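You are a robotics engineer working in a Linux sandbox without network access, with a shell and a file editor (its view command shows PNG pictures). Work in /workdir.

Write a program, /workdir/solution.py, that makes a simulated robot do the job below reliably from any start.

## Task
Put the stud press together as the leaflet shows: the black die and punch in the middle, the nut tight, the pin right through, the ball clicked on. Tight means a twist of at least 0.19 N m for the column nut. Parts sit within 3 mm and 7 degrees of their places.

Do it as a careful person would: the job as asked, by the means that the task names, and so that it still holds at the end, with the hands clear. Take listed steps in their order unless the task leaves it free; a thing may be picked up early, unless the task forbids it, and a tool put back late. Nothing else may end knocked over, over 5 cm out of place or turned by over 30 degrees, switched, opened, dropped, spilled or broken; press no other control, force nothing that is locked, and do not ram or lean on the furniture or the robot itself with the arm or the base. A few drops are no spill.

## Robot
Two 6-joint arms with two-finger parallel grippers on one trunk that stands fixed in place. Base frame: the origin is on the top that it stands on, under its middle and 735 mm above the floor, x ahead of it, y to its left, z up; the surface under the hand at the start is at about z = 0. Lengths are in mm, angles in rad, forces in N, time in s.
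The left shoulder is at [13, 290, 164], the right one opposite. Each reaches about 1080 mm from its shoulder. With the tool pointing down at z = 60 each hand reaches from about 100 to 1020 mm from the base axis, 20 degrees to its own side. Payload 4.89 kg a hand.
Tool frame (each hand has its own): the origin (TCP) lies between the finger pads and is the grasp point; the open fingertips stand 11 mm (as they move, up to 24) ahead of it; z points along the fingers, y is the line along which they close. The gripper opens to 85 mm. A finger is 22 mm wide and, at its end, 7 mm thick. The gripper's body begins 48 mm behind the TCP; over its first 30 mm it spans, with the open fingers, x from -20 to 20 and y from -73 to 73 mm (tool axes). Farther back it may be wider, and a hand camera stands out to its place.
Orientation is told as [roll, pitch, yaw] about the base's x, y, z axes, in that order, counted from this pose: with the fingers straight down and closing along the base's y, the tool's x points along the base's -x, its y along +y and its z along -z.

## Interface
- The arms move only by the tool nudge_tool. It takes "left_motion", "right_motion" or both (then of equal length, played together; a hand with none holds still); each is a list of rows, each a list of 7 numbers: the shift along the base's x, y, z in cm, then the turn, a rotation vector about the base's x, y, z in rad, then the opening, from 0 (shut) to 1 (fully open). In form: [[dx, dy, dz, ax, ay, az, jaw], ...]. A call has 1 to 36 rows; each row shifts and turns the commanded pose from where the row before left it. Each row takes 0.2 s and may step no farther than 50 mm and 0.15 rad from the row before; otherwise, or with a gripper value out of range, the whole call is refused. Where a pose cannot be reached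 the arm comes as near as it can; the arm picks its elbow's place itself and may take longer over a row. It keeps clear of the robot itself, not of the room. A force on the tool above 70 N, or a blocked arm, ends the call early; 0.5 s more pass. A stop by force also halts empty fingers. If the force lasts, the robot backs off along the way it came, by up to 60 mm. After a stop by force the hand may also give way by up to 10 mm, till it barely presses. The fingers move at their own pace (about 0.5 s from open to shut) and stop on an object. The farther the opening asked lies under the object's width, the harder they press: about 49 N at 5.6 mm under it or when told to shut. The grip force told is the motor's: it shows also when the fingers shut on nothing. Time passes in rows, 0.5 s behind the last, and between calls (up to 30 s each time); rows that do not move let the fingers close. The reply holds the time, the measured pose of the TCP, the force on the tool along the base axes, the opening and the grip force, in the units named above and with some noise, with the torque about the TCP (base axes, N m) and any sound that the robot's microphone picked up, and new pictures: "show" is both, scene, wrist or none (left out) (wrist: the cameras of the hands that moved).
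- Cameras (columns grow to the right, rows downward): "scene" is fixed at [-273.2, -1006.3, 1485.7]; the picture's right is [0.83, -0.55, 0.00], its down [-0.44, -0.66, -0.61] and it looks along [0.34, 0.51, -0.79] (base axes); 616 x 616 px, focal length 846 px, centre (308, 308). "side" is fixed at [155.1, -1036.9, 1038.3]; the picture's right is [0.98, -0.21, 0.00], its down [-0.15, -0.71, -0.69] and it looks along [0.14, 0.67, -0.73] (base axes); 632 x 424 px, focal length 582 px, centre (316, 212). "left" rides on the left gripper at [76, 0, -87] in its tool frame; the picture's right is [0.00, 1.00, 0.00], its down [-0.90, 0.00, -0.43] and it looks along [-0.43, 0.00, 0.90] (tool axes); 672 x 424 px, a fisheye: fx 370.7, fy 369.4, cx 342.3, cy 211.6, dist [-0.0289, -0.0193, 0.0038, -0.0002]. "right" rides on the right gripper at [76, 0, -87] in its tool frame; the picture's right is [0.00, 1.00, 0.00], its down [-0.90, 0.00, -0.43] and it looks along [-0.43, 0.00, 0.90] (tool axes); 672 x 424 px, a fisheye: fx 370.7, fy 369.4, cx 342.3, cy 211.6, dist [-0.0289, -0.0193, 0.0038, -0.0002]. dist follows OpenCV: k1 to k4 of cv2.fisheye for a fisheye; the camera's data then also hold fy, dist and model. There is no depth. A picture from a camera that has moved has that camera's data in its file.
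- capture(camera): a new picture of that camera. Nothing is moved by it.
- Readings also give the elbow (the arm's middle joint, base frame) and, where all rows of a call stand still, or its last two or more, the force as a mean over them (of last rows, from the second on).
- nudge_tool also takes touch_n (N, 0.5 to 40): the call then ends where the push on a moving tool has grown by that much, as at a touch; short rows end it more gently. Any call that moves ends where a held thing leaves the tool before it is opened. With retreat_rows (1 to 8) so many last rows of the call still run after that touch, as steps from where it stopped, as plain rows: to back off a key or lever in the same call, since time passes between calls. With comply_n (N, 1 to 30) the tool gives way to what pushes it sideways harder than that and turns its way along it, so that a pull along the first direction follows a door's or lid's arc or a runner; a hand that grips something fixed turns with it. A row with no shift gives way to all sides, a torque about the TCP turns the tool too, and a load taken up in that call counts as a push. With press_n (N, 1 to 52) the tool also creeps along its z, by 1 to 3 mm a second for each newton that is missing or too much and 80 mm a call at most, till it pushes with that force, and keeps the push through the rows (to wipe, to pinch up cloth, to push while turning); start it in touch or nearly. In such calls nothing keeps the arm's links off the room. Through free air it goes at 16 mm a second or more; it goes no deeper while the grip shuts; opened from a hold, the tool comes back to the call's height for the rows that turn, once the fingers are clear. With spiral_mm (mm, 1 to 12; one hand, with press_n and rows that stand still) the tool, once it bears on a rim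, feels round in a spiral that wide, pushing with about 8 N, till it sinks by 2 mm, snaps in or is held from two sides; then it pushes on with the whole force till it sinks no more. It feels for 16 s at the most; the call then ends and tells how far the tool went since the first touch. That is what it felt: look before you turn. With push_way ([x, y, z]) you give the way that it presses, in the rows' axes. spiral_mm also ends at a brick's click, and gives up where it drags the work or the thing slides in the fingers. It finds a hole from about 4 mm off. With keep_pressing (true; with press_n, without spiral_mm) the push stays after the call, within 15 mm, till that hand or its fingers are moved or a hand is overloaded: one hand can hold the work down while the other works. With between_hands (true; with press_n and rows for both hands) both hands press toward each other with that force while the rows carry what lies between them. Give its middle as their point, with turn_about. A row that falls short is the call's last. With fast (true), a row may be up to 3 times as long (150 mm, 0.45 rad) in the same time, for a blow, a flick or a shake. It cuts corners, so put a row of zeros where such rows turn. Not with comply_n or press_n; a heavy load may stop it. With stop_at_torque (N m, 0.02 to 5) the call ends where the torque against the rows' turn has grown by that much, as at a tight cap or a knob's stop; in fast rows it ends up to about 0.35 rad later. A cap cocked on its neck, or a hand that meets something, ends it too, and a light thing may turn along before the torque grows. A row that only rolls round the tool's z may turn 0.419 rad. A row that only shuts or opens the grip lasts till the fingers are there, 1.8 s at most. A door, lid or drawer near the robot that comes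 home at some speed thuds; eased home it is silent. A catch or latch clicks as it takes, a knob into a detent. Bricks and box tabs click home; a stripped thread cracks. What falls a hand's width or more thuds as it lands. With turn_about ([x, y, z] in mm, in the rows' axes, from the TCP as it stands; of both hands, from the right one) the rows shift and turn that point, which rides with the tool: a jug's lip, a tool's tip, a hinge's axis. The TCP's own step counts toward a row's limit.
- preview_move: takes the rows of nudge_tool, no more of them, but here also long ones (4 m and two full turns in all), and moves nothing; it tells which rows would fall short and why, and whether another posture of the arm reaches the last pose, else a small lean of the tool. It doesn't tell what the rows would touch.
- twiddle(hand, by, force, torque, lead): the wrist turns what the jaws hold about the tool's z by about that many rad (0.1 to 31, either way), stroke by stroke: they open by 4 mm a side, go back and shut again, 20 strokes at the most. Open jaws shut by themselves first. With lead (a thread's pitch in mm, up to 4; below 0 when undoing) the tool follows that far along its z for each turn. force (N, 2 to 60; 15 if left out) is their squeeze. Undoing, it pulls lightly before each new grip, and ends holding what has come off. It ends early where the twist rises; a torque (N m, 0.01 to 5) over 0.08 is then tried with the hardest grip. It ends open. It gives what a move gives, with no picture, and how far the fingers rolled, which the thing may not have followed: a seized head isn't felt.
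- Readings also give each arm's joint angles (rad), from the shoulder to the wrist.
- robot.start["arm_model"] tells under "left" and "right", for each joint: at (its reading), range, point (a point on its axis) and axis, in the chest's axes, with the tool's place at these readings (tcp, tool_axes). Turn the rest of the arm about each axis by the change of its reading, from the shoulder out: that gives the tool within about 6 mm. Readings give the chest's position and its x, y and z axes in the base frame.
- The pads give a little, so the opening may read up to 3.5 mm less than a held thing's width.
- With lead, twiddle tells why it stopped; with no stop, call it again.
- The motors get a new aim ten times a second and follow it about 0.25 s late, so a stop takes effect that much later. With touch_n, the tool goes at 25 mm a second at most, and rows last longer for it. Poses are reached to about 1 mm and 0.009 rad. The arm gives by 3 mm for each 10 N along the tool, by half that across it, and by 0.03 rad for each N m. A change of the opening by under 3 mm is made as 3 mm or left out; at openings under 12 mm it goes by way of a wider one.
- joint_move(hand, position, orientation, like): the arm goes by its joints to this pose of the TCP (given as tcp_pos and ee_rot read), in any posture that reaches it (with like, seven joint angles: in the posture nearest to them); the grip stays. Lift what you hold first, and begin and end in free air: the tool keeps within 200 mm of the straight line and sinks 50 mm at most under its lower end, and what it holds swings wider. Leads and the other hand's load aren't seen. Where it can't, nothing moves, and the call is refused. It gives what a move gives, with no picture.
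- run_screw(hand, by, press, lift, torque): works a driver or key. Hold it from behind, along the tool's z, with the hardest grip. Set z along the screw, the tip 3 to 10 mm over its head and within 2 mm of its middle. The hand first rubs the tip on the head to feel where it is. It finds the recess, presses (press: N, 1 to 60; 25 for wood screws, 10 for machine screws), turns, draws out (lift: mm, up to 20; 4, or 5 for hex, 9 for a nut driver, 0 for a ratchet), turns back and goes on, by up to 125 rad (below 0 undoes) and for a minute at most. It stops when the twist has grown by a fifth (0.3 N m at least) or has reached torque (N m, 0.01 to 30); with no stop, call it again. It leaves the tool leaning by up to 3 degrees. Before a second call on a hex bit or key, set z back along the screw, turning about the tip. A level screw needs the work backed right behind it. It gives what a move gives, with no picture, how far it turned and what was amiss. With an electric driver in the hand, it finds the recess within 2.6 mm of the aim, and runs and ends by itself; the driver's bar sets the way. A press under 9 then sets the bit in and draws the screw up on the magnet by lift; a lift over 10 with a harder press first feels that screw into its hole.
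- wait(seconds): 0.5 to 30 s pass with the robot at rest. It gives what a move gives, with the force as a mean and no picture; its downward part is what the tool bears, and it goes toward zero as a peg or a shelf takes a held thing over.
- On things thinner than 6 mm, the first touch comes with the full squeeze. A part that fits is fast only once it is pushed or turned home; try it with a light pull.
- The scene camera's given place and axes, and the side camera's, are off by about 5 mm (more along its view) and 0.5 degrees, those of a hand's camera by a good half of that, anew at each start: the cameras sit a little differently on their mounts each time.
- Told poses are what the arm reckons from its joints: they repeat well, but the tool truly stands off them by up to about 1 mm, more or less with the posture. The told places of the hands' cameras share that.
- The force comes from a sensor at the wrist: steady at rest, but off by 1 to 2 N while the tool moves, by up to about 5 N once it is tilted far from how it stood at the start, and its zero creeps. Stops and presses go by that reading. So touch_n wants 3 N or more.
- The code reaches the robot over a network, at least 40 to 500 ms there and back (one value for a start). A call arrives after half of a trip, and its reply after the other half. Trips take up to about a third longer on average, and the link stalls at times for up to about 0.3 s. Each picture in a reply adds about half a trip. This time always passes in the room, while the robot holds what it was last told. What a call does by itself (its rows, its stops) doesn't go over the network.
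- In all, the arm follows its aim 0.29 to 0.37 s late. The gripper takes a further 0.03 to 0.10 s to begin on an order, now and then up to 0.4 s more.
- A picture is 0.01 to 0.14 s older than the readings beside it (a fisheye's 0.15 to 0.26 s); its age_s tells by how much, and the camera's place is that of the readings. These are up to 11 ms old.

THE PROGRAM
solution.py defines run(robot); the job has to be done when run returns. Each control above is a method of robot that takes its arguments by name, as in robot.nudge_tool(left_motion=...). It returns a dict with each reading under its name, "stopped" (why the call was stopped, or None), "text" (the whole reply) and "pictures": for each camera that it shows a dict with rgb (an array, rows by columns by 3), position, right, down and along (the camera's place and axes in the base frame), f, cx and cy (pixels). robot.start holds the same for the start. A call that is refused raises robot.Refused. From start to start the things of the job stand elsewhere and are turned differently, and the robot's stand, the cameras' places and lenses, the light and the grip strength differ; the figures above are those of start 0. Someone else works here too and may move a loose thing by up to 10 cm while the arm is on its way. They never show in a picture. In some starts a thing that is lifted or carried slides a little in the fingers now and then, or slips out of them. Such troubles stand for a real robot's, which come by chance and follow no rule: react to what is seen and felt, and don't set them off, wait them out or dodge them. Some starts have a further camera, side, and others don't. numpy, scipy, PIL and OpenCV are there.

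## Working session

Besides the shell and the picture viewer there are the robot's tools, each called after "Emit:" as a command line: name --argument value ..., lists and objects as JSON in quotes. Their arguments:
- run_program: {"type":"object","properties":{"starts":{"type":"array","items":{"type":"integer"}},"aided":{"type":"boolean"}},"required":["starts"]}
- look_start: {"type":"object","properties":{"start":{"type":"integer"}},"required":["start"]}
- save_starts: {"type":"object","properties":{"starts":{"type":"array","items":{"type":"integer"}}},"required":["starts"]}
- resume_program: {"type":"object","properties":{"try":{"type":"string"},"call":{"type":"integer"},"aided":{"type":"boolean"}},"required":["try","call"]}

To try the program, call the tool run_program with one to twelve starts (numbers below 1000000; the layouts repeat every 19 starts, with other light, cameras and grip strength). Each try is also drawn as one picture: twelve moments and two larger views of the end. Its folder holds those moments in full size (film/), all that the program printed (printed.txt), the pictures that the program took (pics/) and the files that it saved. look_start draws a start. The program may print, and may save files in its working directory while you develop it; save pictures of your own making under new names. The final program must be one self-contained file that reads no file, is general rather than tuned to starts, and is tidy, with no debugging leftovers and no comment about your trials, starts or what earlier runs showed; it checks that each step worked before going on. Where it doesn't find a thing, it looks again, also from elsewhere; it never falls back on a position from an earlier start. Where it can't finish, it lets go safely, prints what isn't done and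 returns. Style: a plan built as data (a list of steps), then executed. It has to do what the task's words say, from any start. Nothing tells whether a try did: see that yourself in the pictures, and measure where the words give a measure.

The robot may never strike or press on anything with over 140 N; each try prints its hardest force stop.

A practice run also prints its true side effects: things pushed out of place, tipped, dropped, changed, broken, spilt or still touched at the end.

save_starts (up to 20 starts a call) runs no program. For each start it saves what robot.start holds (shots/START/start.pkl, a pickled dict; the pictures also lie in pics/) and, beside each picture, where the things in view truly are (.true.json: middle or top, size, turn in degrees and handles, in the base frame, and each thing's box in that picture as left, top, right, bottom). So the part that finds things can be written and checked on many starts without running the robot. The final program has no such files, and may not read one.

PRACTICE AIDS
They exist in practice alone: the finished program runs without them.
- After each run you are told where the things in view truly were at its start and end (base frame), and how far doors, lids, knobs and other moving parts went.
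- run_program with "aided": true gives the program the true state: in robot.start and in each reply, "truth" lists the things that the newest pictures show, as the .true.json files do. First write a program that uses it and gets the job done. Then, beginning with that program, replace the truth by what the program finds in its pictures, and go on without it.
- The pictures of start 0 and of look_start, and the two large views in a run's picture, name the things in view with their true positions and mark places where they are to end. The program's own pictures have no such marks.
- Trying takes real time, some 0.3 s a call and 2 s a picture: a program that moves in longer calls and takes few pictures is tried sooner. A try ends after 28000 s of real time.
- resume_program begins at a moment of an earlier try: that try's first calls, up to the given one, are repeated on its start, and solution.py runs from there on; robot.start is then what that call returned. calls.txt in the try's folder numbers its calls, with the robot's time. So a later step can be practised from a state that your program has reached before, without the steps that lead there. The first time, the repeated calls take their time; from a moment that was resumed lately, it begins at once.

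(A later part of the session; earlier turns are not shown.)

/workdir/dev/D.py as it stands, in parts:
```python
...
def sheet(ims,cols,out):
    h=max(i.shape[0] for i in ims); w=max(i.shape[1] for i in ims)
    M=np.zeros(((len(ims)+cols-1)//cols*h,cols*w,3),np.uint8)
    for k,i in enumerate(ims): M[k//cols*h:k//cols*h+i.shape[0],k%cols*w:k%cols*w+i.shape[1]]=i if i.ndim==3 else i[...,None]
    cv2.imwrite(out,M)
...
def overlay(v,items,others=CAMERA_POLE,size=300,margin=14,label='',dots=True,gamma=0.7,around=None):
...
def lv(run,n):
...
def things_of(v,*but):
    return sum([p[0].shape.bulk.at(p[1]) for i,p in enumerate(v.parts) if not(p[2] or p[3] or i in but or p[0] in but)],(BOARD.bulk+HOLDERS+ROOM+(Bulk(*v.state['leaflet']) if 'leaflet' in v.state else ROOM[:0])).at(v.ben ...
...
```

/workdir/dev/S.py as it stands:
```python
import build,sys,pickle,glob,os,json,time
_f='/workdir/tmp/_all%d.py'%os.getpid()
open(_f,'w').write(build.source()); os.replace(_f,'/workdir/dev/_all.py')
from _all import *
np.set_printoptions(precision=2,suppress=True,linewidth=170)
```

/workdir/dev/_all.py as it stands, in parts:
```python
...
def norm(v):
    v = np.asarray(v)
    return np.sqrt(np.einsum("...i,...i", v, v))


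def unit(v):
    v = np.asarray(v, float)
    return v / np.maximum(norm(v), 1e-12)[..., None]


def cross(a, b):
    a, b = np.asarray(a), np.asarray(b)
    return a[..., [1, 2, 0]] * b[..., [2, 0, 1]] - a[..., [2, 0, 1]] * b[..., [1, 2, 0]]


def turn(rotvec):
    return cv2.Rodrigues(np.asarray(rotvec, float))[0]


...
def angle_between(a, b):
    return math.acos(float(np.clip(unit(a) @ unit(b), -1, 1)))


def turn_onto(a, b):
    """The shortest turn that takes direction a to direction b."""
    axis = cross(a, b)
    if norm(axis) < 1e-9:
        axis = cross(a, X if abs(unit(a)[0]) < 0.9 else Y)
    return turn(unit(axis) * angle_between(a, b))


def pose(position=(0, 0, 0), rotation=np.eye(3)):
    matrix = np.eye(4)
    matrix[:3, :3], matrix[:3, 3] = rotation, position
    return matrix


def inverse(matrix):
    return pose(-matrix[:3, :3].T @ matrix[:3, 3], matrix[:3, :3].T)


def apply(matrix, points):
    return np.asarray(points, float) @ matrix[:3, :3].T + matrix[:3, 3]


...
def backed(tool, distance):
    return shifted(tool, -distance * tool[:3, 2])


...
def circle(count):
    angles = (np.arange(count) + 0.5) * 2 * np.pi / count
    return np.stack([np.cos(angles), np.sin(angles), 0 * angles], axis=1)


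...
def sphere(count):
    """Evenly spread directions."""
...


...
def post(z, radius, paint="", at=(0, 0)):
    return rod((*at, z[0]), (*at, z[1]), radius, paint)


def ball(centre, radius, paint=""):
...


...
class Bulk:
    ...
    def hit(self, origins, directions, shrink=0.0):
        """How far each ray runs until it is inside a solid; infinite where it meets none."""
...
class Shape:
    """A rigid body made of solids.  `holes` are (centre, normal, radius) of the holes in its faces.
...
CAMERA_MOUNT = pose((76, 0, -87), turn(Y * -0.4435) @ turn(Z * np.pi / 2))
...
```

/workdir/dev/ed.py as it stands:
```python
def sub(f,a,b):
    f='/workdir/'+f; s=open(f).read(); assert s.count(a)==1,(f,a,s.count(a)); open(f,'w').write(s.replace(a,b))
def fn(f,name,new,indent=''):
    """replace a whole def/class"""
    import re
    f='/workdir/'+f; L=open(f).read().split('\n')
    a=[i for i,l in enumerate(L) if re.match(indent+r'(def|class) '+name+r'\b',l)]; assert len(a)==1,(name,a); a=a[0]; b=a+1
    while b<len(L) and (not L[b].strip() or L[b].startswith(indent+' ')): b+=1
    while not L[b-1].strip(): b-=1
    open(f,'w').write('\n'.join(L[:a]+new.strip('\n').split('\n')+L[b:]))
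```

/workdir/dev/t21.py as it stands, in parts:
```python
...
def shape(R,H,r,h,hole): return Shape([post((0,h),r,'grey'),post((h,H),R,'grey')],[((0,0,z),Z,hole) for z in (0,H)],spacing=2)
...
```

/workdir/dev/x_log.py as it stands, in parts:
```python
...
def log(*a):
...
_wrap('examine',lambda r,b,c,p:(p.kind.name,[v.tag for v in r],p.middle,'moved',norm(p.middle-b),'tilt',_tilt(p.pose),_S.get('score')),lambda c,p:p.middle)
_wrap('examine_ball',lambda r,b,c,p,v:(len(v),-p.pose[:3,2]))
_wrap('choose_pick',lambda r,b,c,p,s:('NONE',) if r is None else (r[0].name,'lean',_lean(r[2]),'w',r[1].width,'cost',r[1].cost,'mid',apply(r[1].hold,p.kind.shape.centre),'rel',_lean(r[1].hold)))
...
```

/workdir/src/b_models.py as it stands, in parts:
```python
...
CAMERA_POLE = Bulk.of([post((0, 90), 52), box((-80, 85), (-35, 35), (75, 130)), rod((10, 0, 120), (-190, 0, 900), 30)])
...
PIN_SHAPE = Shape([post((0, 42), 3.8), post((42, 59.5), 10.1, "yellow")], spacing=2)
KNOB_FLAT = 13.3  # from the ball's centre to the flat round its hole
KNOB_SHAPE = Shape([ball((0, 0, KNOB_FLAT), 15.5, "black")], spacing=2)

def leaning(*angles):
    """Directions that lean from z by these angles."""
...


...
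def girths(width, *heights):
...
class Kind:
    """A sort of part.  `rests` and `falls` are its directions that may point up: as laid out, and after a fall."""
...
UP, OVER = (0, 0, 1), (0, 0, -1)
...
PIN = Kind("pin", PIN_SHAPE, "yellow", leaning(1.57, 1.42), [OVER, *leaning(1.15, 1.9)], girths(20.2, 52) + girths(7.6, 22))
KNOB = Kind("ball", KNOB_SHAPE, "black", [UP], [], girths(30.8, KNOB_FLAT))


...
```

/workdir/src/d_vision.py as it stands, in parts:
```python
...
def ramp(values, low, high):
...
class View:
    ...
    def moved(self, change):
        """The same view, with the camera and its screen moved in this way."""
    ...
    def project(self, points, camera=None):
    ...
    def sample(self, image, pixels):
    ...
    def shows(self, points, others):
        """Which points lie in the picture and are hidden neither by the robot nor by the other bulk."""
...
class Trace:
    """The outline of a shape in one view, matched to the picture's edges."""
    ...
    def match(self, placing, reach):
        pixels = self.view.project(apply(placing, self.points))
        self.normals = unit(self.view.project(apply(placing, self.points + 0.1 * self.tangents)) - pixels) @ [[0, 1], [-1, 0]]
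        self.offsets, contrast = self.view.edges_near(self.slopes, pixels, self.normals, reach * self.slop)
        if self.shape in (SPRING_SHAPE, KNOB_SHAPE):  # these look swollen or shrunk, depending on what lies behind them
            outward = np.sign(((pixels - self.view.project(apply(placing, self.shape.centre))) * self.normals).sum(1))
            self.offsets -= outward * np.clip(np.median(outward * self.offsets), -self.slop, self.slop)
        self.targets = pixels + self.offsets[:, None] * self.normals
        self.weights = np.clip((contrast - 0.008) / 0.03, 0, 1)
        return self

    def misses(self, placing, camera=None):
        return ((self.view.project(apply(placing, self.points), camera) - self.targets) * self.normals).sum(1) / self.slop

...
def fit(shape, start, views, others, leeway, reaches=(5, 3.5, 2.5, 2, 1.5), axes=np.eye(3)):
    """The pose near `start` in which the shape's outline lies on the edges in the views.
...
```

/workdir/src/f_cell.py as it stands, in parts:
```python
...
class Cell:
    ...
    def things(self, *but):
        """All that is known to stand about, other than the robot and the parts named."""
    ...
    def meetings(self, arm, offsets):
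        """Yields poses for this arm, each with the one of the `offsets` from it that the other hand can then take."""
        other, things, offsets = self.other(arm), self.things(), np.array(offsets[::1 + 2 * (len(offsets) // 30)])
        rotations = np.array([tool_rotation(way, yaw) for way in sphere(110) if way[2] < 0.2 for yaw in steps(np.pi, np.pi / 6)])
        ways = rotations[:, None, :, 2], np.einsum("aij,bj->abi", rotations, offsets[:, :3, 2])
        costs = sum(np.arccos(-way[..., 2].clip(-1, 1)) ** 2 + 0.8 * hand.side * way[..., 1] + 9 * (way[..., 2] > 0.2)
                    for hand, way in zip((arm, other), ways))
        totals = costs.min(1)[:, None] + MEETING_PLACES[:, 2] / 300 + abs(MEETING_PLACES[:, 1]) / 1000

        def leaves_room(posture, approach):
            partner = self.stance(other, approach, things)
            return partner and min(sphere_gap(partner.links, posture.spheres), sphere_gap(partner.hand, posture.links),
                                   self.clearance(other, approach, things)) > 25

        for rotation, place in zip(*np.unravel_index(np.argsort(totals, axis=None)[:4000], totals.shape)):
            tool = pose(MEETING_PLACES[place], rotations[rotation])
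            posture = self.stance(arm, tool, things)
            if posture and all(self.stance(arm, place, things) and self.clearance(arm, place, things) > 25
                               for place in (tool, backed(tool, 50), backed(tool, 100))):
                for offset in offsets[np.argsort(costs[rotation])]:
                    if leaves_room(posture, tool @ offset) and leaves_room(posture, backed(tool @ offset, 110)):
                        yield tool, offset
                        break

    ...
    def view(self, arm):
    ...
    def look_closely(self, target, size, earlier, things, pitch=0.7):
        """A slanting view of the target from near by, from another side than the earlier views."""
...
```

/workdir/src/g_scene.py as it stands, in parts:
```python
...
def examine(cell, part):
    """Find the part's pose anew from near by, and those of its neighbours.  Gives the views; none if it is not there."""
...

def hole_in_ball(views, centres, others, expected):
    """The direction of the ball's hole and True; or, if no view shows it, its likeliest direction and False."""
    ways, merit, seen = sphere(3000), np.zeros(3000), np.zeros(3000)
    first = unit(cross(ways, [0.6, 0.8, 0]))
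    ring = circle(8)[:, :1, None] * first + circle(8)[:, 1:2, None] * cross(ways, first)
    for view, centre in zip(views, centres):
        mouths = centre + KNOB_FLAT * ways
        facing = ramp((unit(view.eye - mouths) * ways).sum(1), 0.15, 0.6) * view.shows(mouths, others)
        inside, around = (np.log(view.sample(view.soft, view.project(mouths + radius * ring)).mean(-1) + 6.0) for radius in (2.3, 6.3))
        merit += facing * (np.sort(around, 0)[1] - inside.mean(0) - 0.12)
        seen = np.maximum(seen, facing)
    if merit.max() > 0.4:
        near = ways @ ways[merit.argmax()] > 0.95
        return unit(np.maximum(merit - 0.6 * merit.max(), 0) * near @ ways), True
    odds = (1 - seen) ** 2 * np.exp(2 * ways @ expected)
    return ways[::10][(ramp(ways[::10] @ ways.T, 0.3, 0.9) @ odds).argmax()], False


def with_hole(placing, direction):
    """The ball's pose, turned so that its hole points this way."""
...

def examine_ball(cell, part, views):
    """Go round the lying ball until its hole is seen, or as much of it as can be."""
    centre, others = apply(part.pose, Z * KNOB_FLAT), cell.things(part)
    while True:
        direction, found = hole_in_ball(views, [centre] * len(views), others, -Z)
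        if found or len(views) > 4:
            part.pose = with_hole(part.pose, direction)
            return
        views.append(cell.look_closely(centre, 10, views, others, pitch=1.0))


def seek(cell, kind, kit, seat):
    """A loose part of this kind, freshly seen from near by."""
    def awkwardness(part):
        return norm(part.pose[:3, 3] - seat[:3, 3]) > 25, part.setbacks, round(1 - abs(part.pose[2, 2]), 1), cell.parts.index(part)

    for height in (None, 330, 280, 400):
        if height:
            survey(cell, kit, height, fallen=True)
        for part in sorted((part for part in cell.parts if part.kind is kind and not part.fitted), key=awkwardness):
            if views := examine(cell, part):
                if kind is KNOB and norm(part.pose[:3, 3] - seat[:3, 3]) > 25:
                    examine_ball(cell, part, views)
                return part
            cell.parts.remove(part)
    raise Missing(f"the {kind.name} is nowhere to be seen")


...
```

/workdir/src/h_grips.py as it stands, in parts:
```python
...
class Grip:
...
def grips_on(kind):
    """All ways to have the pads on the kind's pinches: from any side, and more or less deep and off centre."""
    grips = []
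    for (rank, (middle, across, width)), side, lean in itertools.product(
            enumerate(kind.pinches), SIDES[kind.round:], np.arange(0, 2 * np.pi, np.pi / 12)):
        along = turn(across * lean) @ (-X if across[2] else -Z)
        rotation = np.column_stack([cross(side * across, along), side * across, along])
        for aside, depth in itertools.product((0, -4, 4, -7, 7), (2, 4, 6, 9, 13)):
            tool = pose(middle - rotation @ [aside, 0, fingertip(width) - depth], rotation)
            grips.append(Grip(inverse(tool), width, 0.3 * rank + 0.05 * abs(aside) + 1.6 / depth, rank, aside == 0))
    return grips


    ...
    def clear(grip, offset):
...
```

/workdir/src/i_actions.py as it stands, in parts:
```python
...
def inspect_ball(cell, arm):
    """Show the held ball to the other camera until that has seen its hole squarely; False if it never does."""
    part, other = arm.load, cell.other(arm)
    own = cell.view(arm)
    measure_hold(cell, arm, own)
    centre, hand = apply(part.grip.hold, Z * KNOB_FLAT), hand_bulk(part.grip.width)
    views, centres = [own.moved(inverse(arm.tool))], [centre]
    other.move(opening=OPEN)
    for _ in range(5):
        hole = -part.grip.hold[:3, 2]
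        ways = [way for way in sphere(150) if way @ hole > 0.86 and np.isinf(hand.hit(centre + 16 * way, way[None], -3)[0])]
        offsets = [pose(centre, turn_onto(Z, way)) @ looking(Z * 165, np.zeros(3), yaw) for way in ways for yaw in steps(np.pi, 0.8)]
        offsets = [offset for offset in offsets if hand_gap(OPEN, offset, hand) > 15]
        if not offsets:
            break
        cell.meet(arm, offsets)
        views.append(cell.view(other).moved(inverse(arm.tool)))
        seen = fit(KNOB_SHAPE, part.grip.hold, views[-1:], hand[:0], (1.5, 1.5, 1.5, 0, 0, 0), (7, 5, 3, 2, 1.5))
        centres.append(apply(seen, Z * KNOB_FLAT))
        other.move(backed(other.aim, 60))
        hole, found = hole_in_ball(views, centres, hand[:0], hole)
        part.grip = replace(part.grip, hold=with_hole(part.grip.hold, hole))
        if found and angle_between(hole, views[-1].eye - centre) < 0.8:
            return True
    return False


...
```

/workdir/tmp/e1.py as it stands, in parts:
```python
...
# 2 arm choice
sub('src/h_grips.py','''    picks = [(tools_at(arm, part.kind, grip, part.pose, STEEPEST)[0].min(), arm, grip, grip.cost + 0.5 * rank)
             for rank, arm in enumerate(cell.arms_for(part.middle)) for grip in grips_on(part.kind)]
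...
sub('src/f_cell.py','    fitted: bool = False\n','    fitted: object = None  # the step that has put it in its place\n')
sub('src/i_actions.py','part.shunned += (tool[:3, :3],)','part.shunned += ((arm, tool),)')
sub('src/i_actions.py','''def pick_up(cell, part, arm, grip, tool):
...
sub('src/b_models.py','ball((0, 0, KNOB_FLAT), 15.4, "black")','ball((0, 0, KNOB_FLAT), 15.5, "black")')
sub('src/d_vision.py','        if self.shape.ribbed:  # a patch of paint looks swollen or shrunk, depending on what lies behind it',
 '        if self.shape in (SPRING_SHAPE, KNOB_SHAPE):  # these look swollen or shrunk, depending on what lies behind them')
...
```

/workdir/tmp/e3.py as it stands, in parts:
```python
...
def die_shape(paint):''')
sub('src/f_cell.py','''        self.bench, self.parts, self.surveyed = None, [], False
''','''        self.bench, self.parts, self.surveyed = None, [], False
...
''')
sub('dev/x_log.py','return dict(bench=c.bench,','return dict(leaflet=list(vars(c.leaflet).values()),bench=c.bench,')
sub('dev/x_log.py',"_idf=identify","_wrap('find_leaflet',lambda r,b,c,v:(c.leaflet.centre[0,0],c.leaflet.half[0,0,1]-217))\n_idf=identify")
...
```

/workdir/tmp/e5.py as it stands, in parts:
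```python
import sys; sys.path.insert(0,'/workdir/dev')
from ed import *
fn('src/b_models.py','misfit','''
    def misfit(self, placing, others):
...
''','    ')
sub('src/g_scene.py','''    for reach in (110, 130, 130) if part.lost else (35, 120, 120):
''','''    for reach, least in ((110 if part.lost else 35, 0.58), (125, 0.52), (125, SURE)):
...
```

View /workdir/tmp/o.png

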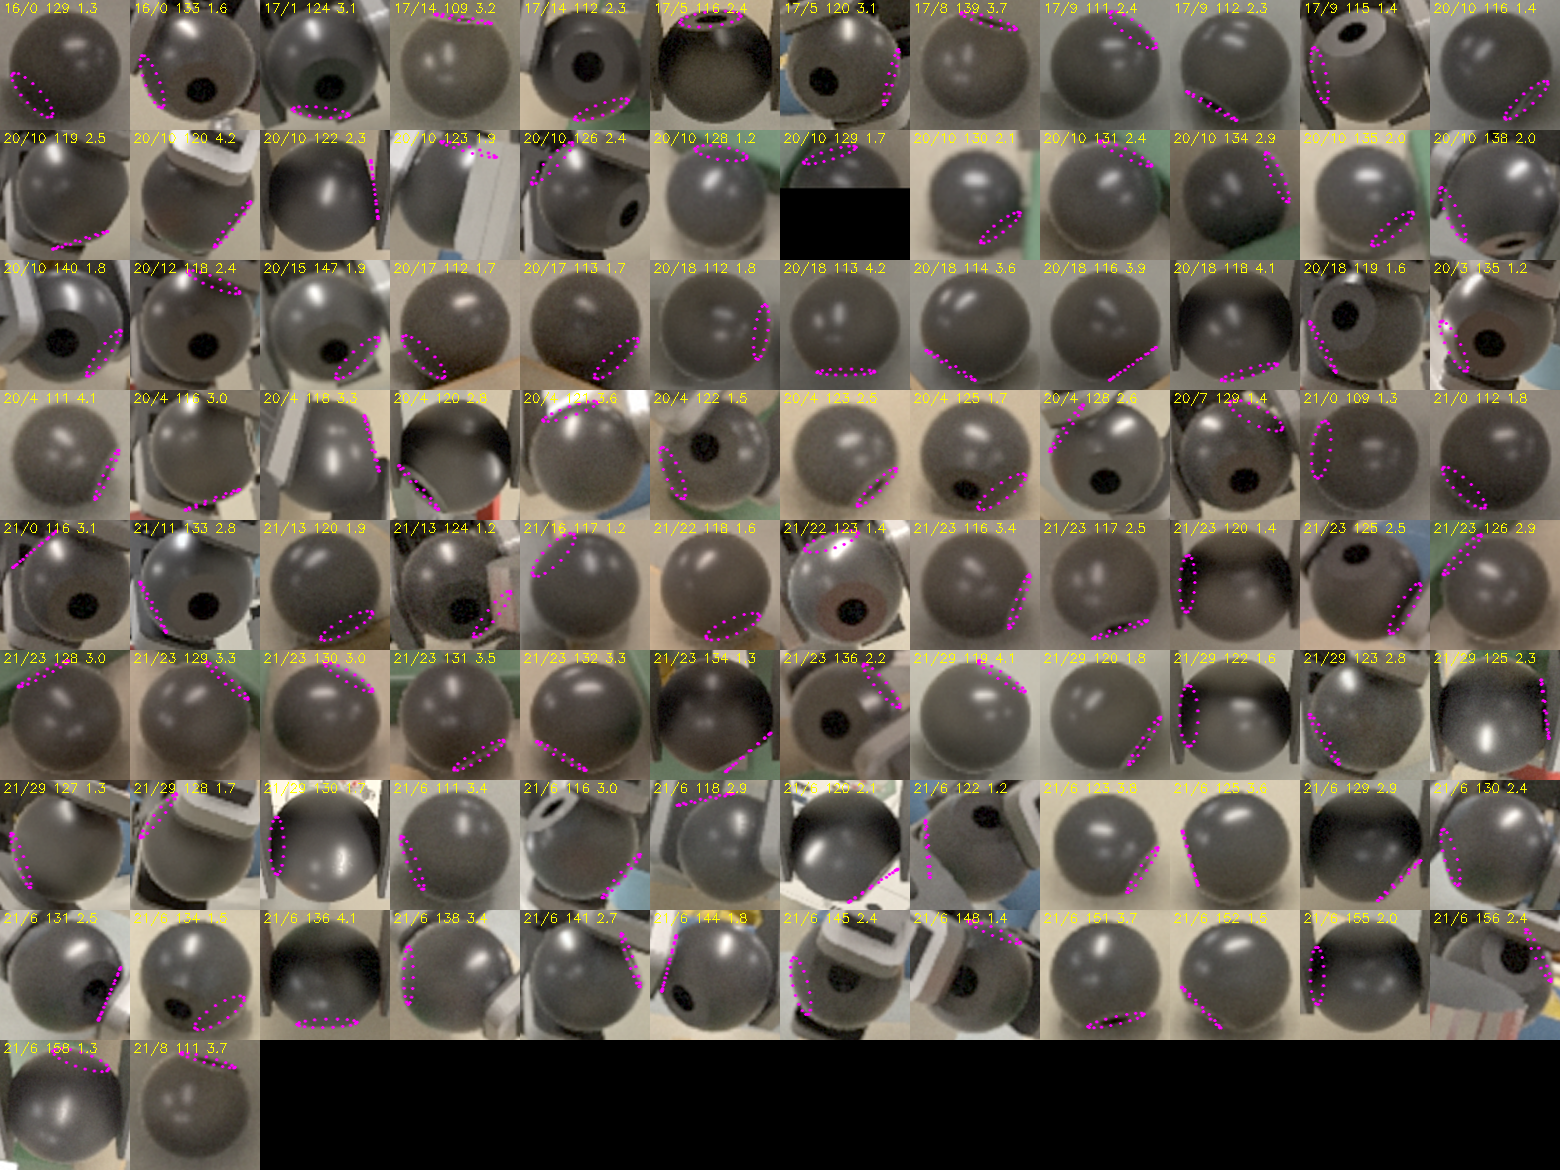

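View /workdir/tmp/o2.png

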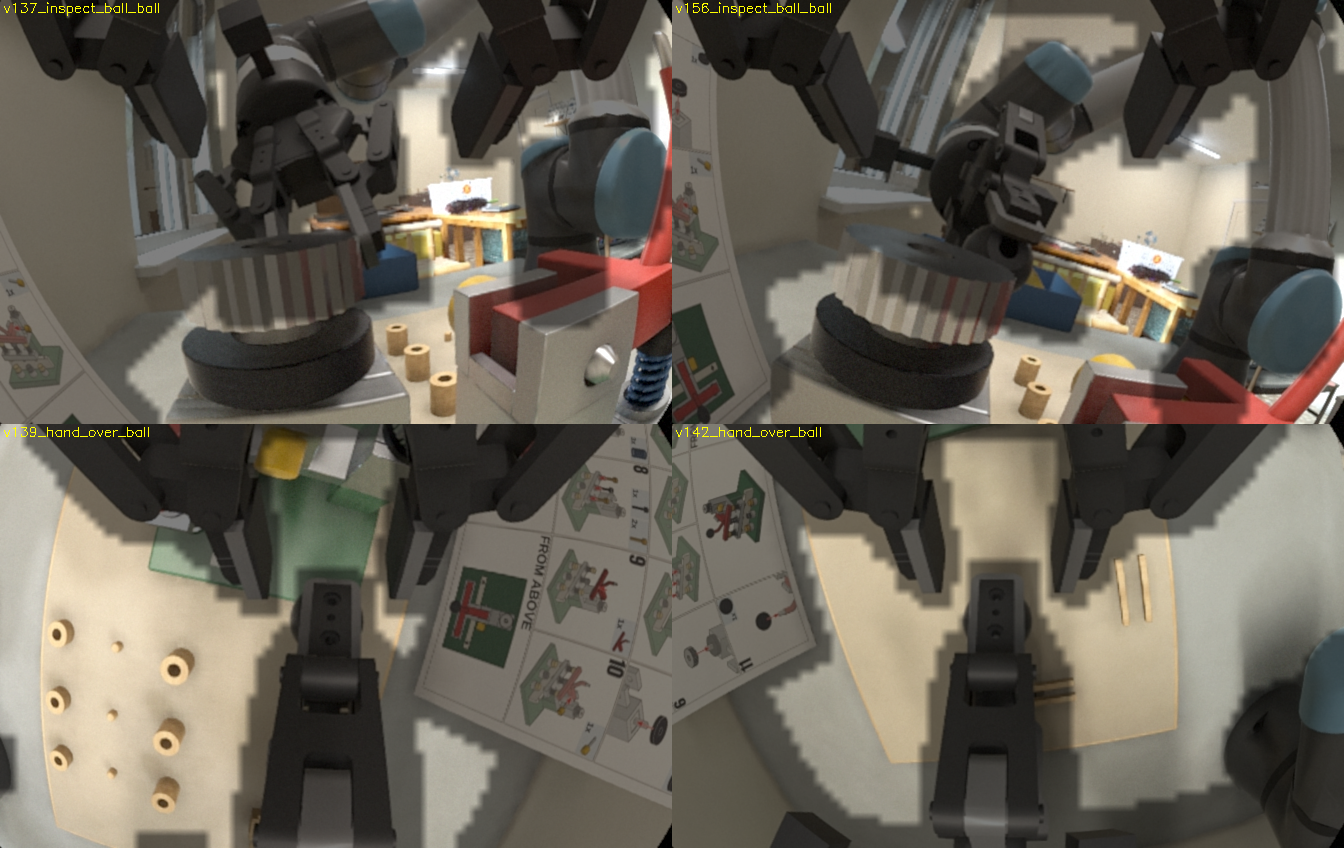

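```bash
cd /workdir && cat > /tmp/e2.py <<'E'
import sys; sys.path.insert(0,'/workdir/dev')
from ed import *
fn('src/g_scene.py','hole_in_ball','''
def signs_of_hole(view, placing, others, ways):
    """For each direction from the ball's centre: how squarely it is seen, how dark a spot it shows, how flat the outline is."""
    placing = fit(KNOB_SHAPE, placing, [view], others, (1.5, 1.5, 1.5, 0, 0, 0), (7, 5, 3, 2, 1.5))
    centre, first = apply(placing, Z * KNOB_FLAT), unit(cross(ways, [0.6, 0.8, 0]))
    mouths, ring = centre + KNOB_FLAT * ways, circle(8)[:, :1, None] * first + circle(8)[:, 1:2, None] * cross(ways, first)
    facing = ramp((unit(view.eye - mouths) * ways).sum(1), 0.1, 0.5) * view.shows(mouths, others)
    inside, around = (np.log(view.sample(view.soft, view.project(mouths + radius * ring)).mean(-1) + 6.0) for radius in (2.3, 6.3))
    scale, trace, flatness = view.focal[0] / norm(view.eye - centre), Trace(view, KNOB_SHAPE, placing, others), 0
    if len(trace.points) > 8:
        dents = -trace.match(placing, 3.5 * scale).offsets * trace.outward(placing) / scale
        apart = np.arccos((ways @ unit(apply(placing, trace.points) - centre).T).clip(-1, 1))
        cut = KNOB_RADIUS * (1 - np.cos(np.maximum(math.acos(KNOB_FLAT / KNOB_RADIUS) - apart, 0)))
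        flatness = (np.exp(-((dents - cut) / 0.6) ** 2) - np.exp(-(dents / 0.6) ** 2)) @ trace.weights
    return facing, np.maximum(np.sort(around, 0)[1] - inside.mean(0), 0), flatness


def hole_in_ball(views, placing, others, expected):
    """The direction of the ball's hole and True; or, if no view shows it, its likeliest direction and False."""
    ways = sphere(3000)
    signs = [signs_of_hole(view, placing, others, ways) for view in views]
    merit = sum(facing * (darkness - 0.12) for facing, darkness, _ in signs)
    if merit.max() > 0.4:
        near = ways @ ways[merit.argmax()] > 0.95
        return unit(np.maximum(merit - 0.6 * merit.max(), 0) * near @ ways), True
    odds = np.exp(1.5 * ways @ expected + sum(facing * (14 * darkness - 4 * facing) + flatness for facing, darkness, flatness in signs))
    return ways[::3][(ramp(ways[::3] @ ways.T, 0.5, 1) @ odds).argmax()], False
''')
fn('src/g_scene.py','examine_ball','''
def examine_ball(cell, part, views, expected):
    """Go round the lying ball until its hole is seen, or as much of it as can be."""
    others = cell.things(part)
    while True:
        direction, found = hole_in_ball(views, part.pose, others, expected)
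        if found or len(views) > 4:
            part.pose = with_hole(part.pose, direction)
            return
        views.append(cell.look_closely(part.middle, 10, views, others, pitch=1.0))
''')
sub('src/g_scene.py','''            if views := examine(cell, part):
                if kind is KNOB and norm(part.pose[:3, 3] - seat[:3, 3]) > 25:
                    examine_ball(cell, part, views)''','''            underside = -part.pose[:3, 2]
            if views := examine(cell, part):
                if kind is KNOB and norm(part.pose[:3, 3] - seat[:3, 3]) > 25:
                    examine_ball(cell, part, views, underside)''')
sub('src/d_vision.py','''            outward = np.sign(((pixels - self.view.project(apply(placing, self.shape.centre))) * self.normals).sum(1))
''','''            outward = self.outward(placing)
''')
sub('src/d_vision.py','''    def misses(self, placing, camera=None):''','''    def outward(self, placing):
        """1 where a point's normal leads away from the shape's middle, -1 where it leads towards it."""
        spokes = self.view.project(apply(placing, self.points)) - self.view.project(apply(placing, self.shape.centre))
        return np.sign((spokes * self.normals).sum(1))

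    def misses(self, placing, camera=None):''')
sub('src/b_models.py','''KNOB_FLAT = 13.3  # from the ball's centre to the flat round its hole
KNOB_SHAPE = Shape([ball((0, 0, KNOB_FLAT), 15.5, "black")], spacing=2)''','''KNOB_RADIUS, KNOB_FLAT = 15.5, 13.3  # from the ball's centre to its skin, and to the flat round its hole
KNOB_SHAPE = Shape([ball((0, 0, KNOB_FLAT), KNOB_RADIUS, "black")], spacing=2)''')
sub('src/b_models.py','''KNOB = Kind("ball", KNOB_SHAPE, "black", [UP], [], girths(30.8, KNOB_FLAT))''','''KNOB = Kind("ball", KNOB_SHAPE, "black", [UP], [],
            [(Z * KNOB_FLAT, np.array(across), 30.8) for across in leaning(np.pi / 2, 1.15, np.pi - 1.15)])''')
sub('src/h_grips.py','along = turn(across * lean) @ (-X if across[2] else -Z)','along = turn(across * lean) @ turn_onto(X, across) @ -Z')
sub('src/i_actions.py','''    views, centres = [own.moved(inverse(arm.tool))], [centre]
''','''    views, expected = [own.moved(inverse(arm.tool))], -part.grip.hold[:3, 2]
''')
sub('src/i_actions.py','''        seen = fit(KNOB_SHAPE, part.grip.hold, views[-1:], hand[:0], (1.5, 1.5, 1.5, 0, 0, 0), (7, 5, 3, 2, 1.5))
        centres.append(apply(seen, Z * KNOB_FLAT))
''','')
sub('src/i_actions.py','hole_in_ball(views, centres, hand[:0], hole)','hole_in_ball(views, part.grip.hold, hand[:0], expected)')
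sub('src/f_cell.py','''                    if leaves_room(posture, tool @ offset) and leaves_room(posture, backed(tool @ offset, 110)):''','''                    sight = (tool @ offset @ CAMERA_MOUNT - tool)[:3, 3]
                    hidden = things.hit(apply(tool, [Z * 15]), unit([sight]), -20)[0] < norm(sight)
                    if not hidden and leaves_room(posture, tool @ offset) and leaves_room(posture, backed(tool @ offset, 110)):''')
sub('dev/x_log.py',"lambda r,b,c,p,v:(len(v),-p.pose[:3,2])","lambda r,b,c,p,v,e:(len(v),-p.pose[:3,2])")
E
python3 /tmp/e2.py && cd dev && cat > t56.py <<'E'
from D import *
for run in sorted(os.path.basename(d) for d in glob.glob('../runs/01[6-9]*')+glob.glob('../runs/02*') if glob.glob(d+'/v*ball*.pkl')):
    out=[]; vs=[]; ins=[]
    def flush():
        if not ins: return
        arm=[x for x in ins[0].state['arms'] if x[5]][0]; hold=ins[-1].state['parts'][arm[5]][2][0]; exp=-ins[0].state['parts'][arm[5]][2][0][:3,2]
        W=[v.moved(inverse([x for x in v.state['arms'] if x[5]][0][6])) for v in ins]
        r=[hole_in_ball(W[:k],hold,CAMERA_POLE[:0],exp) for k in range(2,len(W)+1)]
        if len(r)>1 or (r and not r[0][1]): out.append(f"\n      in hand {ins[0].name[:4]} exp {exp}: "+' '.join(f"{d}{'T' if f else 'F'}" for d,f in r))
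        ins.clear()
    for f in sorted(glob.glob(f'../runs/{run}/v*_ball.pkl')):
        n=int(os.path.basename(f)[1:4]); v=lv(run,n)
        t=[t for t in v.truth or [] if 'ball' in t['name']]
        tag=os.path.basename(f)[5:-9]
        if 'inspect' in tag:
            arm=[x for x in v.state['arms'] if x[5]][0]
            if arm[0]==v.arm.name: flush()
            ins.append(v)
        else: flush()
        if 'examine' in tag: vs.append(v)
        if 'pick' in tag and vs and t:
            P=[p for p in v.parts if p[0] is KNOB][0][1]
            d,found=hole_in_ball(vs[-5:],P,things_of(v,KNOB),-Z)
            out.append(f"lying tilt {math.degrees(angle_between(-d,Z)):.0f} ({t[0]['tilt']:.0f}) {d} {found}|"); vs=[]
    flush()
    print(run,' '.join(out))
E
python3 t56.py
```

```text
016_start0 lying tilt 14 (0) [ 0.23  0.06 -0.97] False|
017_start1 lying tilt 9 (0) [ 0.11 -0.11 -0.99] False|
017_start14 lying tilt 142 (141) [0.03 0.61 0.79] True|
017_start5 lying tilt 143 (141) [ 0.01 -0.6   0.8 ] True|
017_start8 lying tilt 144 (141) [0.14 0.57 0.81] True|
017_start9 lying tilt 27 (77) [ 0.45  0.07 -0.89] False|
020_start10 lying tilt 29 (77) [ 0.46  0.14 -0.88] False| 
      in hand v118 exp [-0. -0.  1.]: [-0.65  0.6   0.47]F [-0.94  0.26  0.24]F 
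      in hand v122 exp [-0.26 -0.    0.97]: [0.42 0.31 0.85]F 
      in hand v125 exp [-0. -0.  1.]: [-0.66 -0.22  0.72]T [-0.64 -0.18  0.75]T lying tilt 21 (50) [ 0.14 -0.33 -0.93] False| 
      in hand v137 exp [-0. -0.  1.]: [ 0.48 -0.53  0.7 ]F [0.55 0.54 0.63]T [0.51 0.57 0.64]T
020_start12 lying tilt 17 (0) [ 0.27  0.11 -0.96] False|
020_start15 lying tilt 14 (0) [ 0.23  0.06 -0.97] False|
020_start17 lying tilt 10 (19) [ 0.17  0.02 -0.99] False|
020_start18 lying tilt 54 (50) [ 0.07 -0.8  -0.59] False|
020_start2 lying tilt 14 (0) [ 0.23  0.06 -0.97] False|
020_start3 lying tilt 14 (0) [ 0.23  0.06 -0.97] False|
020_start4 lying tilt 57 (77) [ 0.39 -0.74 -0.55] False| 
      in hand v115 exp [-0. -0.  1.]: [-0.65  0.6   0.47]F [-0.78 -0.58  0.24]F [-0.78 -0.58  0.24]F 
      in hand v120 exp [-0.5  -0.    0.87]: [0.7  0.68 0.21]F [0.7  0.71 0.12]T lying tilt 78 (77) [-0.93 -0.29 -0.21] True|
020_start7 lying tilt 17 (0) [ 0.27  0.11 -0.96] False|
021_start0 lying tilt 14 (0) [ 0.23  0.06 -0.97] False|
021_start11 lying tilt 17 (0) [ 0.27  0.11 -0.96] False|
021_start13 lying tilt 19 (0) [ 0.28  0.17 -0.94] False|
021_start16 lying tilt 14 (0) [ 0.09  0.23 -0.97] False|
021_start22 lying tilt 10 (0) [ 0.09  0.16 -0.98] False|
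021_start23 lying tilt 74 (77) [ 0.38 -0.88 -0.28] False| 
      in hand v120 exp [-0. -0.  1.]: [-0.48 -0.83  0.28]F [-0.62 -0.77  0.17]F lying tilt 51 (50) [ 0.44 -0.64 -0.63] False| 
      in hand v134 exp [ 0.26 -0.    0.97]: [ 0.71 -0.45  0.54]T [ 0.7  -0.49  0.52]T
021_start29 lying tilt 30 (77) [ 0.46  0.21 -0.86] False| 
      in hand v125 exp [-1. -0.  0.]: [ 0.06 -0.69 -0.72]T [ 0.09 -0.82  0.57]T [ 0.06 -0.69 -0.72]T
021_start6 lying tilt 47 (77) [ 0.69  0.23 -0.68] False| 
      in hand v115 exp [-0. -0.  1.]: [-0.88 -0.37  0.31]F [ 0.9  -0.4   0.18]F [-0.13  0.94  0.31]F 
      in hand v120 exp [-0.87 -0.    0.5 ]: [ 0.36 -0.74  0.57]F [ 0.55 -0.78  0.29]T lying tilt 76 (77) [-0.23 -0.94 -0.25] False| 
      in hand v129 exp [-0. -0.  1.]: [ 0.57 -0.71  0.41]F [ 0.51 -0.85  0.13]T lying tilt 76 (77) [-0.17 -0.96 -0.24] True| 
      in hand v136 exp [ 0.71 -0.    0.71]: [-0.51  0.57  0.65]F [-0.22 -0.7   0.68]F 
      in hand v143 exp [-0.5  -0.    0.87]: [-0.06 -0.63  0.78]T [-0.04 -0.64  0.77]T lying tilt 16 (50) [ 0.04 -0.27 -0.96] False|
021_start8 lying tilt 144 (141) [0.14 0.57 0.81] True|
```

```bash
cd /workdir/dev && cat > t57.py <<'E'
from D import *
ims=[]; ways=sphere(3000)
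for it in sys.argv[1:]:
  run,a,b=it.split(':')
  for n in range(int(a),int(b)+1):
    v=lv(run,n); st=v.state
    arm=[x for x in st['arms'] if x[5]]
    if not arm: continue
    T=arm[0][6]@st['parts'][arm[0][5]][2][0]
    f,d,fl=signs_of_hole(v,T,CAMERA_POLE[:0],ways); m=f*(d-.12); k=m.argmax()
    T=with_hole(fit(KNOB_SHAPE,T,[v],CAMERA_POLE[:0],(1.5,1.5,1.5,0,0,0),(7,5,3,2,1.5)),ways[k]); disc=Shape([post((-0.1,0),4)],spacing=3)
    ims.append(overlay(v,[(disc,T)],CAMERA_POLE,size=200,margin=16,dots=True,gamma=.5,label=f"{n} {v.name[5:9]} {m[k]:.2f} f{f[k]:.1f} {(arm[0][6][:3,:3].T@ways[k]*10).round().astype(int)}",around=[(KNOB_SHAPE,T)]))
sheet(ims,8,'../tmp/o.png')
E
python3 t57.py 021_start29:122:131 021_start6:115:118 021_start23:120:122
```

```text
(no output)
```

View /workdir/tmp/o.png

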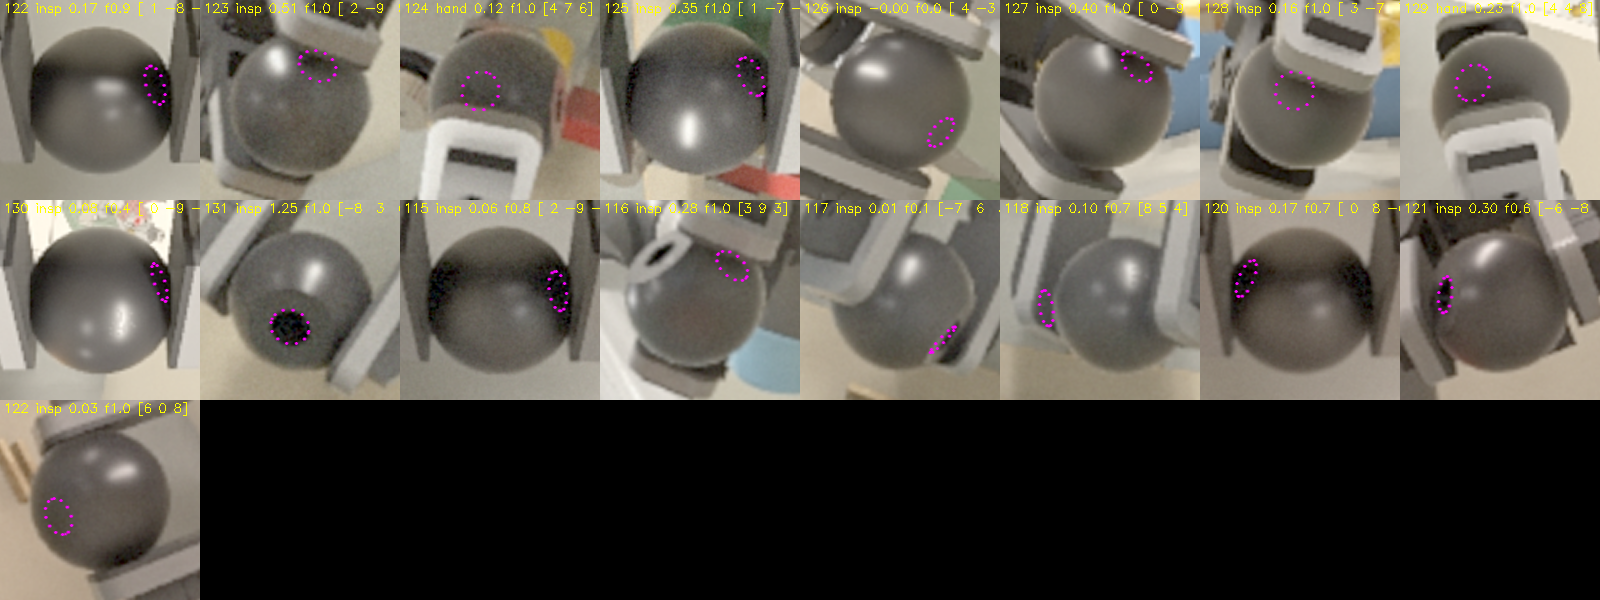

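```bash
cd /workdir/dev && cat > t58.py <<'E'
from D import *
ways=sphere(3000); first=unit(cross(ways,[.6,.8,0])); ring=circle(8)[:,:1,None]*first+circle(8)[:,1:2,None]*cross(ways,first)
R=[]
for f in sorted(glob.glob('../runs/01[6-9]*/v*_ball.pkl')+glob.glob('../runs/02*/v*_ball.pkl')):
    run=f.split('/')[2]; n=int(os.path.basename(f)[1:4]); tag=os.path.basename(f)[5:-9]
    if not('inspect' in tag or 'examine' in tag): continue
    v=lv(run,n); arm=[x for x in v.state['arms'] if x[5]]; t=[t for t in v.truth or [] if 'ball' in t['name']]
    if arm: T=arm[0][6]@v.state['parts'][arm[0][5]][2][0]; oth=CAMERA_POLE[:0]
    elif t: T=pose(np.array(t[0]['centre'])-Z*KNOB_FLAT); oth=things_of(v,KNOB)
    else: continue
    c=apply(fit(KNOB_SHAPE,T,[v],oth,(1.5,1.5,1.5,0,0,0),(7,5,3,2,1.5)),Z*KNOB_FLAT); mouths=c+KNOB_FLAT*ways
    cos=(unit(v.eye-mouths)*ways).sum(1); facing=ramp(cos,.1,.5)*v.shows(mouths,oth)
    S={r:np.log(v.sample(v.soft,v.project(mouths+r*ring)).mean(-1)+6.) for r in (2.3,2.8,5.5,6.3)}
    st=[np.sort(S[6.3],0)[1]-S[2.3].mean(0), S[6.3].min(0)-S[2.3].mean(0), S[6.3].min(0)-S[2.3].max(0), np.sort(S[5.5]-S[2.8],0)[0], np.sort(S[6.3]-S[2.3],0)[0], np.sort(S[6.3]-S[2.3],0)[1]]
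    m=[facing*s for s in st]
    R.append((run[1:3]+'/'+run[9:],n,tag[:3],cos[m[0].argmax()],*[x.max() for x in m]))
R.sort(key=lambda r:-r[4])
for r in R[:75]: print(*r[:3],np.array(r[3:]))
print(np.array([r[4:] for r in R[75:]]).max(0))
E
python3 t58.py
```

```text
17/9 115 ins [0.67 2.16 2.15 1.82 1.48 2.03 2.06]
20/4 128 ins [0.83 1.74 1.73 1.59 1.59 1.63 1.7 ]
20/2 127 ins [0.82 1.74 1.72 1.62 1.52 1.65 1.69]
21/11 133 ins [0.88 1.73 1.73 1.71 1.58 1.71 1.71]
21/23 125 ins [0.73 1.71 1.65 1.52 1.23 1.52 1.59]
17/8 142 ins [0.85 1.66 1.65 1.45 1.31 1.46 1.5 ]
21/22 123 ins [0.84 1.65 1.64 1.41 1.42 1.5  1.52]
20/18 119 ins [0.88 1.64 1.62 1.56 1.4  1.58 1.62]
21/16 123 ins [0.83 1.6  1.58 1.42 1.34 1.47 1.51]
17/5 120 ins [0.83 1.59 1.58 1.45 1.46 1.5  1.54]
20/15 147 ins [0.79 1.59 1.57 1.45 1.24 1.45 1.56]
20/12 118 ins [0.88 1.58 1.57 1.54 1.43 1.54 1.57]
21/6 122 ins [0.79 1.57 1.18 1.07 1.12 1.32 1.53]
21/8 114 ins [0.85 1.55 1.55 1.21 1.12 1.24 1.35]
17/14 112 ins [1.   1.54 1.54 1.45 1.24 1.46 1.5 ]
20/7 129 ins [0.81 1.54 1.53 1.41 1.3  1.45 1.52]
20/10 126 ins [0.53 1.52 1.49 1.14 0.93 1.26 1.42]
20/3 135 ins [0.92 1.52 1.5  1.46 1.35 1.46 1.48]
16/0 133 ins [0.85 1.47 1.45 1.4  1.36 1.42 1.44]
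21/6 159 ins [0.93 1.46 1.44 1.23 1.18 1.25 1.39]
21/0 116 ins [0.78 1.44 1.43 1.3  1.32 1.4  1.41]
20/10 127 ins [0.81 1.44 1.41 1.34 1.31 1.39 1.43]
21/6 148 ins [0.96 1.43 1.17 0.94 1.17 1.28 1.29]
20/4 122 ins [0.97 1.42 1.37 1.22 1.24 1.33 1.45]
17/8 141 ins [0.5  1.39 1.36 1.05 0.77 1.07 1.11]
21/29 131 ins [0.88 1.37 1.35 1.21 1.05 1.24 1.27]
20/17 116 ins [0.97 1.35 1.35 1.25 1.22 1.27 1.36]
21/6 156 ins [0.81 1.33 1.23 1.09 0.98 1.32 1.42]
21/6 144 ins [0.56 1.32 1.17 1.03 1.08 1.18 1.37]
21/23 136 ins [0.96 1.3  1.29 1.19 1.25 1.34 1.38]
17/5 113 exa [0.62 1.3  1.3  1.01 0.76 1.03 1.28]
20/4 125 exa [0.64 1.28 1.26 1.14 0.93 1.14 1.26]
21/8 113 ins [0.52 1.27 1.26 0.87 0.72 0.93 1.19]
17/14 108 exa [0.52 1.22 1.22 0.93 0.73 0.99 1.03]
21/6 134 exa [0.58 1.22 1.09 0.98 0.92 1.1  1.16]
20/10 140 ins [0.94 1.2  1.18 0.99 1.03 1.17 1.21]
17/1 124 ins [0.89 1.14 1.08 0.95 0.84 0.99 1.15]
17/14 111 ins [0.58 1.13 1.12 0.75 0.74 0.85 1.01]
20/10 139 ins [0.54 1.13 1.04 0.81 0.98 1.13 1.26]
17/5 117 ins [0.97 1.02 1.   0.47 0.45 0.51 0.78]
21/6 145 ins [1.   1.02 0.84 0.64 0.74 0.94 0.96]
21/23 135 ins [0.57 0.95 0.91 0.72 0.53 0.84 0.85]
21/13 124 ins [0.8  0.95 0.92 0.82 0.77 0.88 0.92]
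21/6 131 ins [0.65 0.85 0.56 0.09 0.22 0.54 0.66]
17/5 116 ins [0.4  0.85 0.79 0.49 0.39 0.51 0.63]
17/8 138 exa [0.4  0.75 0.71 0.46 0.39 0.54 0.65]
21/8 110 exa [0.4  0.71 0.65 0.5  0.4  0.58 0.59]
21/6 141 ins [0.7  0.64 0.62 0.32 0.42 0.61 0.68]
21/29 123 ins [0.76 0.63 0.54 0.23 0.38 0.51 0.69]
21/29 127 ins [0.53 0.52 0.34 0.21 0.23 0.36 0.51]
17/5 114 exa [0.99 0.5  0.5  0.35 0.36 0.38 0.45]
21/6 124 exa [0.4  0.49 0.42 0.26 0.22 0.31 0.38]
21/29 125 ins [0.51 0.47 0.21 0.11 0.19 0.27 0.38]
21/23 117 exa [0.43 0.47 0.43 0.34 0.26 0.37 0.41]
21/6 121 ins [0.59 0.46 0.4  0.27 0.27 0.41 0.43]
20/4 120 ins [0.32 0.42 0.32 0.13 0.24 0.34 0.41]
21/6 116 ins [0.59 0.4  0.23 0.07 0.16 0.27 0.38]
20/10 119 ins [0.52 0.39 0.33 0.22 0.32 0.39 0.42]
21/23 121 ins [0.36 0.38 0.18 0.11 0.25 0.33 0.44]
20/10 122 ins [ 0.56  0.36  0.01 -0.    0.04  0.06  0.25]
21/6 155 ins [0.47 0.34 0.11 0.04 0.13 0.22 0.45]
21/6 136 ins [0.49 0.34 0.23 0.07 0.09 0.23 0.29]
20/4 117 ins [0.52 0.31 0.26 0.06 0.16 0.24 0.36]
21/6 120 ins [0.38 0.31 0.21 0.09 0.13 0.28 0.39]
21/16 122 ins [ 0.91  0.3   0.   -0.    0.1   0.09  0.32]
21/23 124 ins [ 0.83  0.29  0.03 -0.    0.04  0.06  0.31]
21/29 128 ins [0.98 0.28 0.2  0.05 0.17 0.23 0.3 ]
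21/29 122 ins [0.44 0.27 0.24 0.08 0.05 0.21 0.36]
20/10 120 ins [0.98 0.27 0.24 0.   0.2  0.29 0.32]
20/17 115 ins [ 0.88  0.26  0.09 -0.    0.08  0.12  0.26]
17/1 123 ins [ 0.91  0.25  0.04 -0.    0.1   0.15  0.28]
20/7 128 ins [ 0.9   0.25  0.03 -0.    0.04  0.07  0.21]
21/11 132 ins [0.89 0.25 0.05 0.01 0.08 0.07 0.25]
20/10 134 exa [0.49 0.25 0.04 0.03 0.07 0.09 0.2 ]
21/23 120 ins [ 0.37  0.25  0.09 -0.    0.1   0.16  0.35]
[0.25 0.22 0.15 0.16 0.24 0.32]
```

```bash
cd /workdir && cat > /tmp/e3.py <<'E'
import sys; sys.path.insert(0,'/workdir/dev')
from ed import *
sub('src/g_scene.py','np.maximum(np.sort(around, 0)[1] - inside.mean(0), 0), flatness','np.maximum(around.min(0) - inside.max(0), 0), flatness')
sub('src/g_scene.py','''    merit = sum(facing * (darkness - 0.12) for facing, darkness, _ in signs)
    if merit.max() > 0.4:
        near = ways @ ways[merit.argmax()] > 0.95
        return unit(np.maximum(merit - 0.6 * merit.max(), 0) * near @ ways), True''','''    merit = max((facing * darkness for facing, darkness, _ in signs), key=np.max)
    if merit.max() > 0.42:
        near = ways @ ways[merit.argmax()] > 0.95
        return unit(np.maximum(merit - 0.4 * merit.max(), 0) * near @ ways), True''')
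sub('src/g_scene.py','14 * darkness','20 * darkness')
E
python3 /tmp/e3.py && cd dev && python3 t56.py | grep -v "(0).*False|$"
```

```text
017_start14 lying tilt 143 (141) [0.05 0.6  0.8 ] True|
017_start5 lying tilt 143 (141) [ 0.01 -0.6   0.8 ] True|
017_start8 lying tilt 142 (141) [0.15 0.59 0.79] True|
017_start9 lying tilt 27 (77) [ 0.45  0.07 -0.89] False|
020_start10 lying tilt 29 (77) [ 0.46  0.14 -0.88] False| 
      in hand v118 exp [-0. -0.  1.]: [-0.65  0.6   0.47]F [-0.94  0.26  0.24]F 
      in hand v122 exp [-0.26 -0.    0.97]: [0.42 0.31 0.85]F 
      in hand v125 exp [-0. -0.  1.]: [-0.68 -0.2   0.71]T [-0.61 -0.16  0.78]T lying tilt 21 (50) [ 0.14 -0.33 -0.93] False| 
      in hand v137 exp [-0. -0.  1.]: [ 0.48 -0.53  0.7 ]F [0.53 0.55 0.65]T [0.46 0.61 0.65]T
020_start17 lying tilt 10 (19) [ 0.17  0.02 -0.99] False|
020_start18 lying tilt 54 (50) [ 0.07 -0.8  -0.59] False|
020_start4 lying tilt 57 (77) [ 0.39 -0.74 -0.55] False| 
      in hand v115 exp [-0. -0.  1.]: [-0.65  0.6   0.47]F [-0.72 -0.68  0.16]F [-0.78 -0.58  0.24]F 
      in hand v120 exp [-0.5  -0.    0.87]: [0.63 0.66 0.4 ]F [0.68 0.73 0.11]T lying tilt 78 (77) [-0.93 -0.29 -0.21] True|
021_start23 lying tilt 74 (77) [ 0.38 -0.88 -0.28] False| 
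      in hand v120 exp [-0. -0.  1.]: [-0.    0.96  0.29]F [-0.69 -0.68  0.26]F lying tilt 51 (50) [ 0.44 -0.64 -0.63] False| 
      in hand v134 exp [ 0.26 -0.    0.97]: [ 0.71 -0.46  0.53]T [ 0.69 -0.52  0.5 ]T
021_start29 lying tilt 30 (77) [ 0.46  0.21 -0.86] False| 
      in hand v122 exp [-0. -0.  1.]: [-0.37  0.87  0.33]F 
      in hand v125 exp [-1. -0.  0.]: [ 0.01 -0.94  0.34]F [ 0.56  0.83 -0.05]F [ 0.56  0.83 -0.05]F
021_start6 lying tilt 47 (77) [ 0.69  0.23 -0.68] False| 
      in hand v115 exp [-0. -0.  1.]: [-0.85 -0.48  0.23]F [ 0.9  -0.4   0.18]F [-0.59 -0.76  0.27]F 
      in hand v120 exp [-0.87 -0.    0.5 ]: [ 0.34 -0.66  0.67]F [ 0.56 -0.78  0.29]T lying tilt 76 (77) [-0.23 -0.94 -0.25] False| 
      in hand v129 exp [-0. -0.  1.]: [ 0.57 -0.71  0.41]F [ 0.48 -0.82  0.3 ]F lying tilt 76 (77) [-0.18 -0.95 -0.25] True| 
      in hand v136 exp [ 0.71 -0.    0.71]: [-0.51  0.57  0.65]F [-0.22 -0.7   0.68]F 
      in hand v140 exp [-0. -0.  1.]: [-0.72 -0.68  0.16]F 
      in hand v143 exp [-0.5  -0.    0.87]: [-0.04 -0.62  0.78]T [-0.04 -0.62  0.78]T lying tilt 13 (50) [ 0.   -0.22 -0.98] False|
021_start8 lying tilt 142 (141) [0.16 0.59 0.79] True|
```

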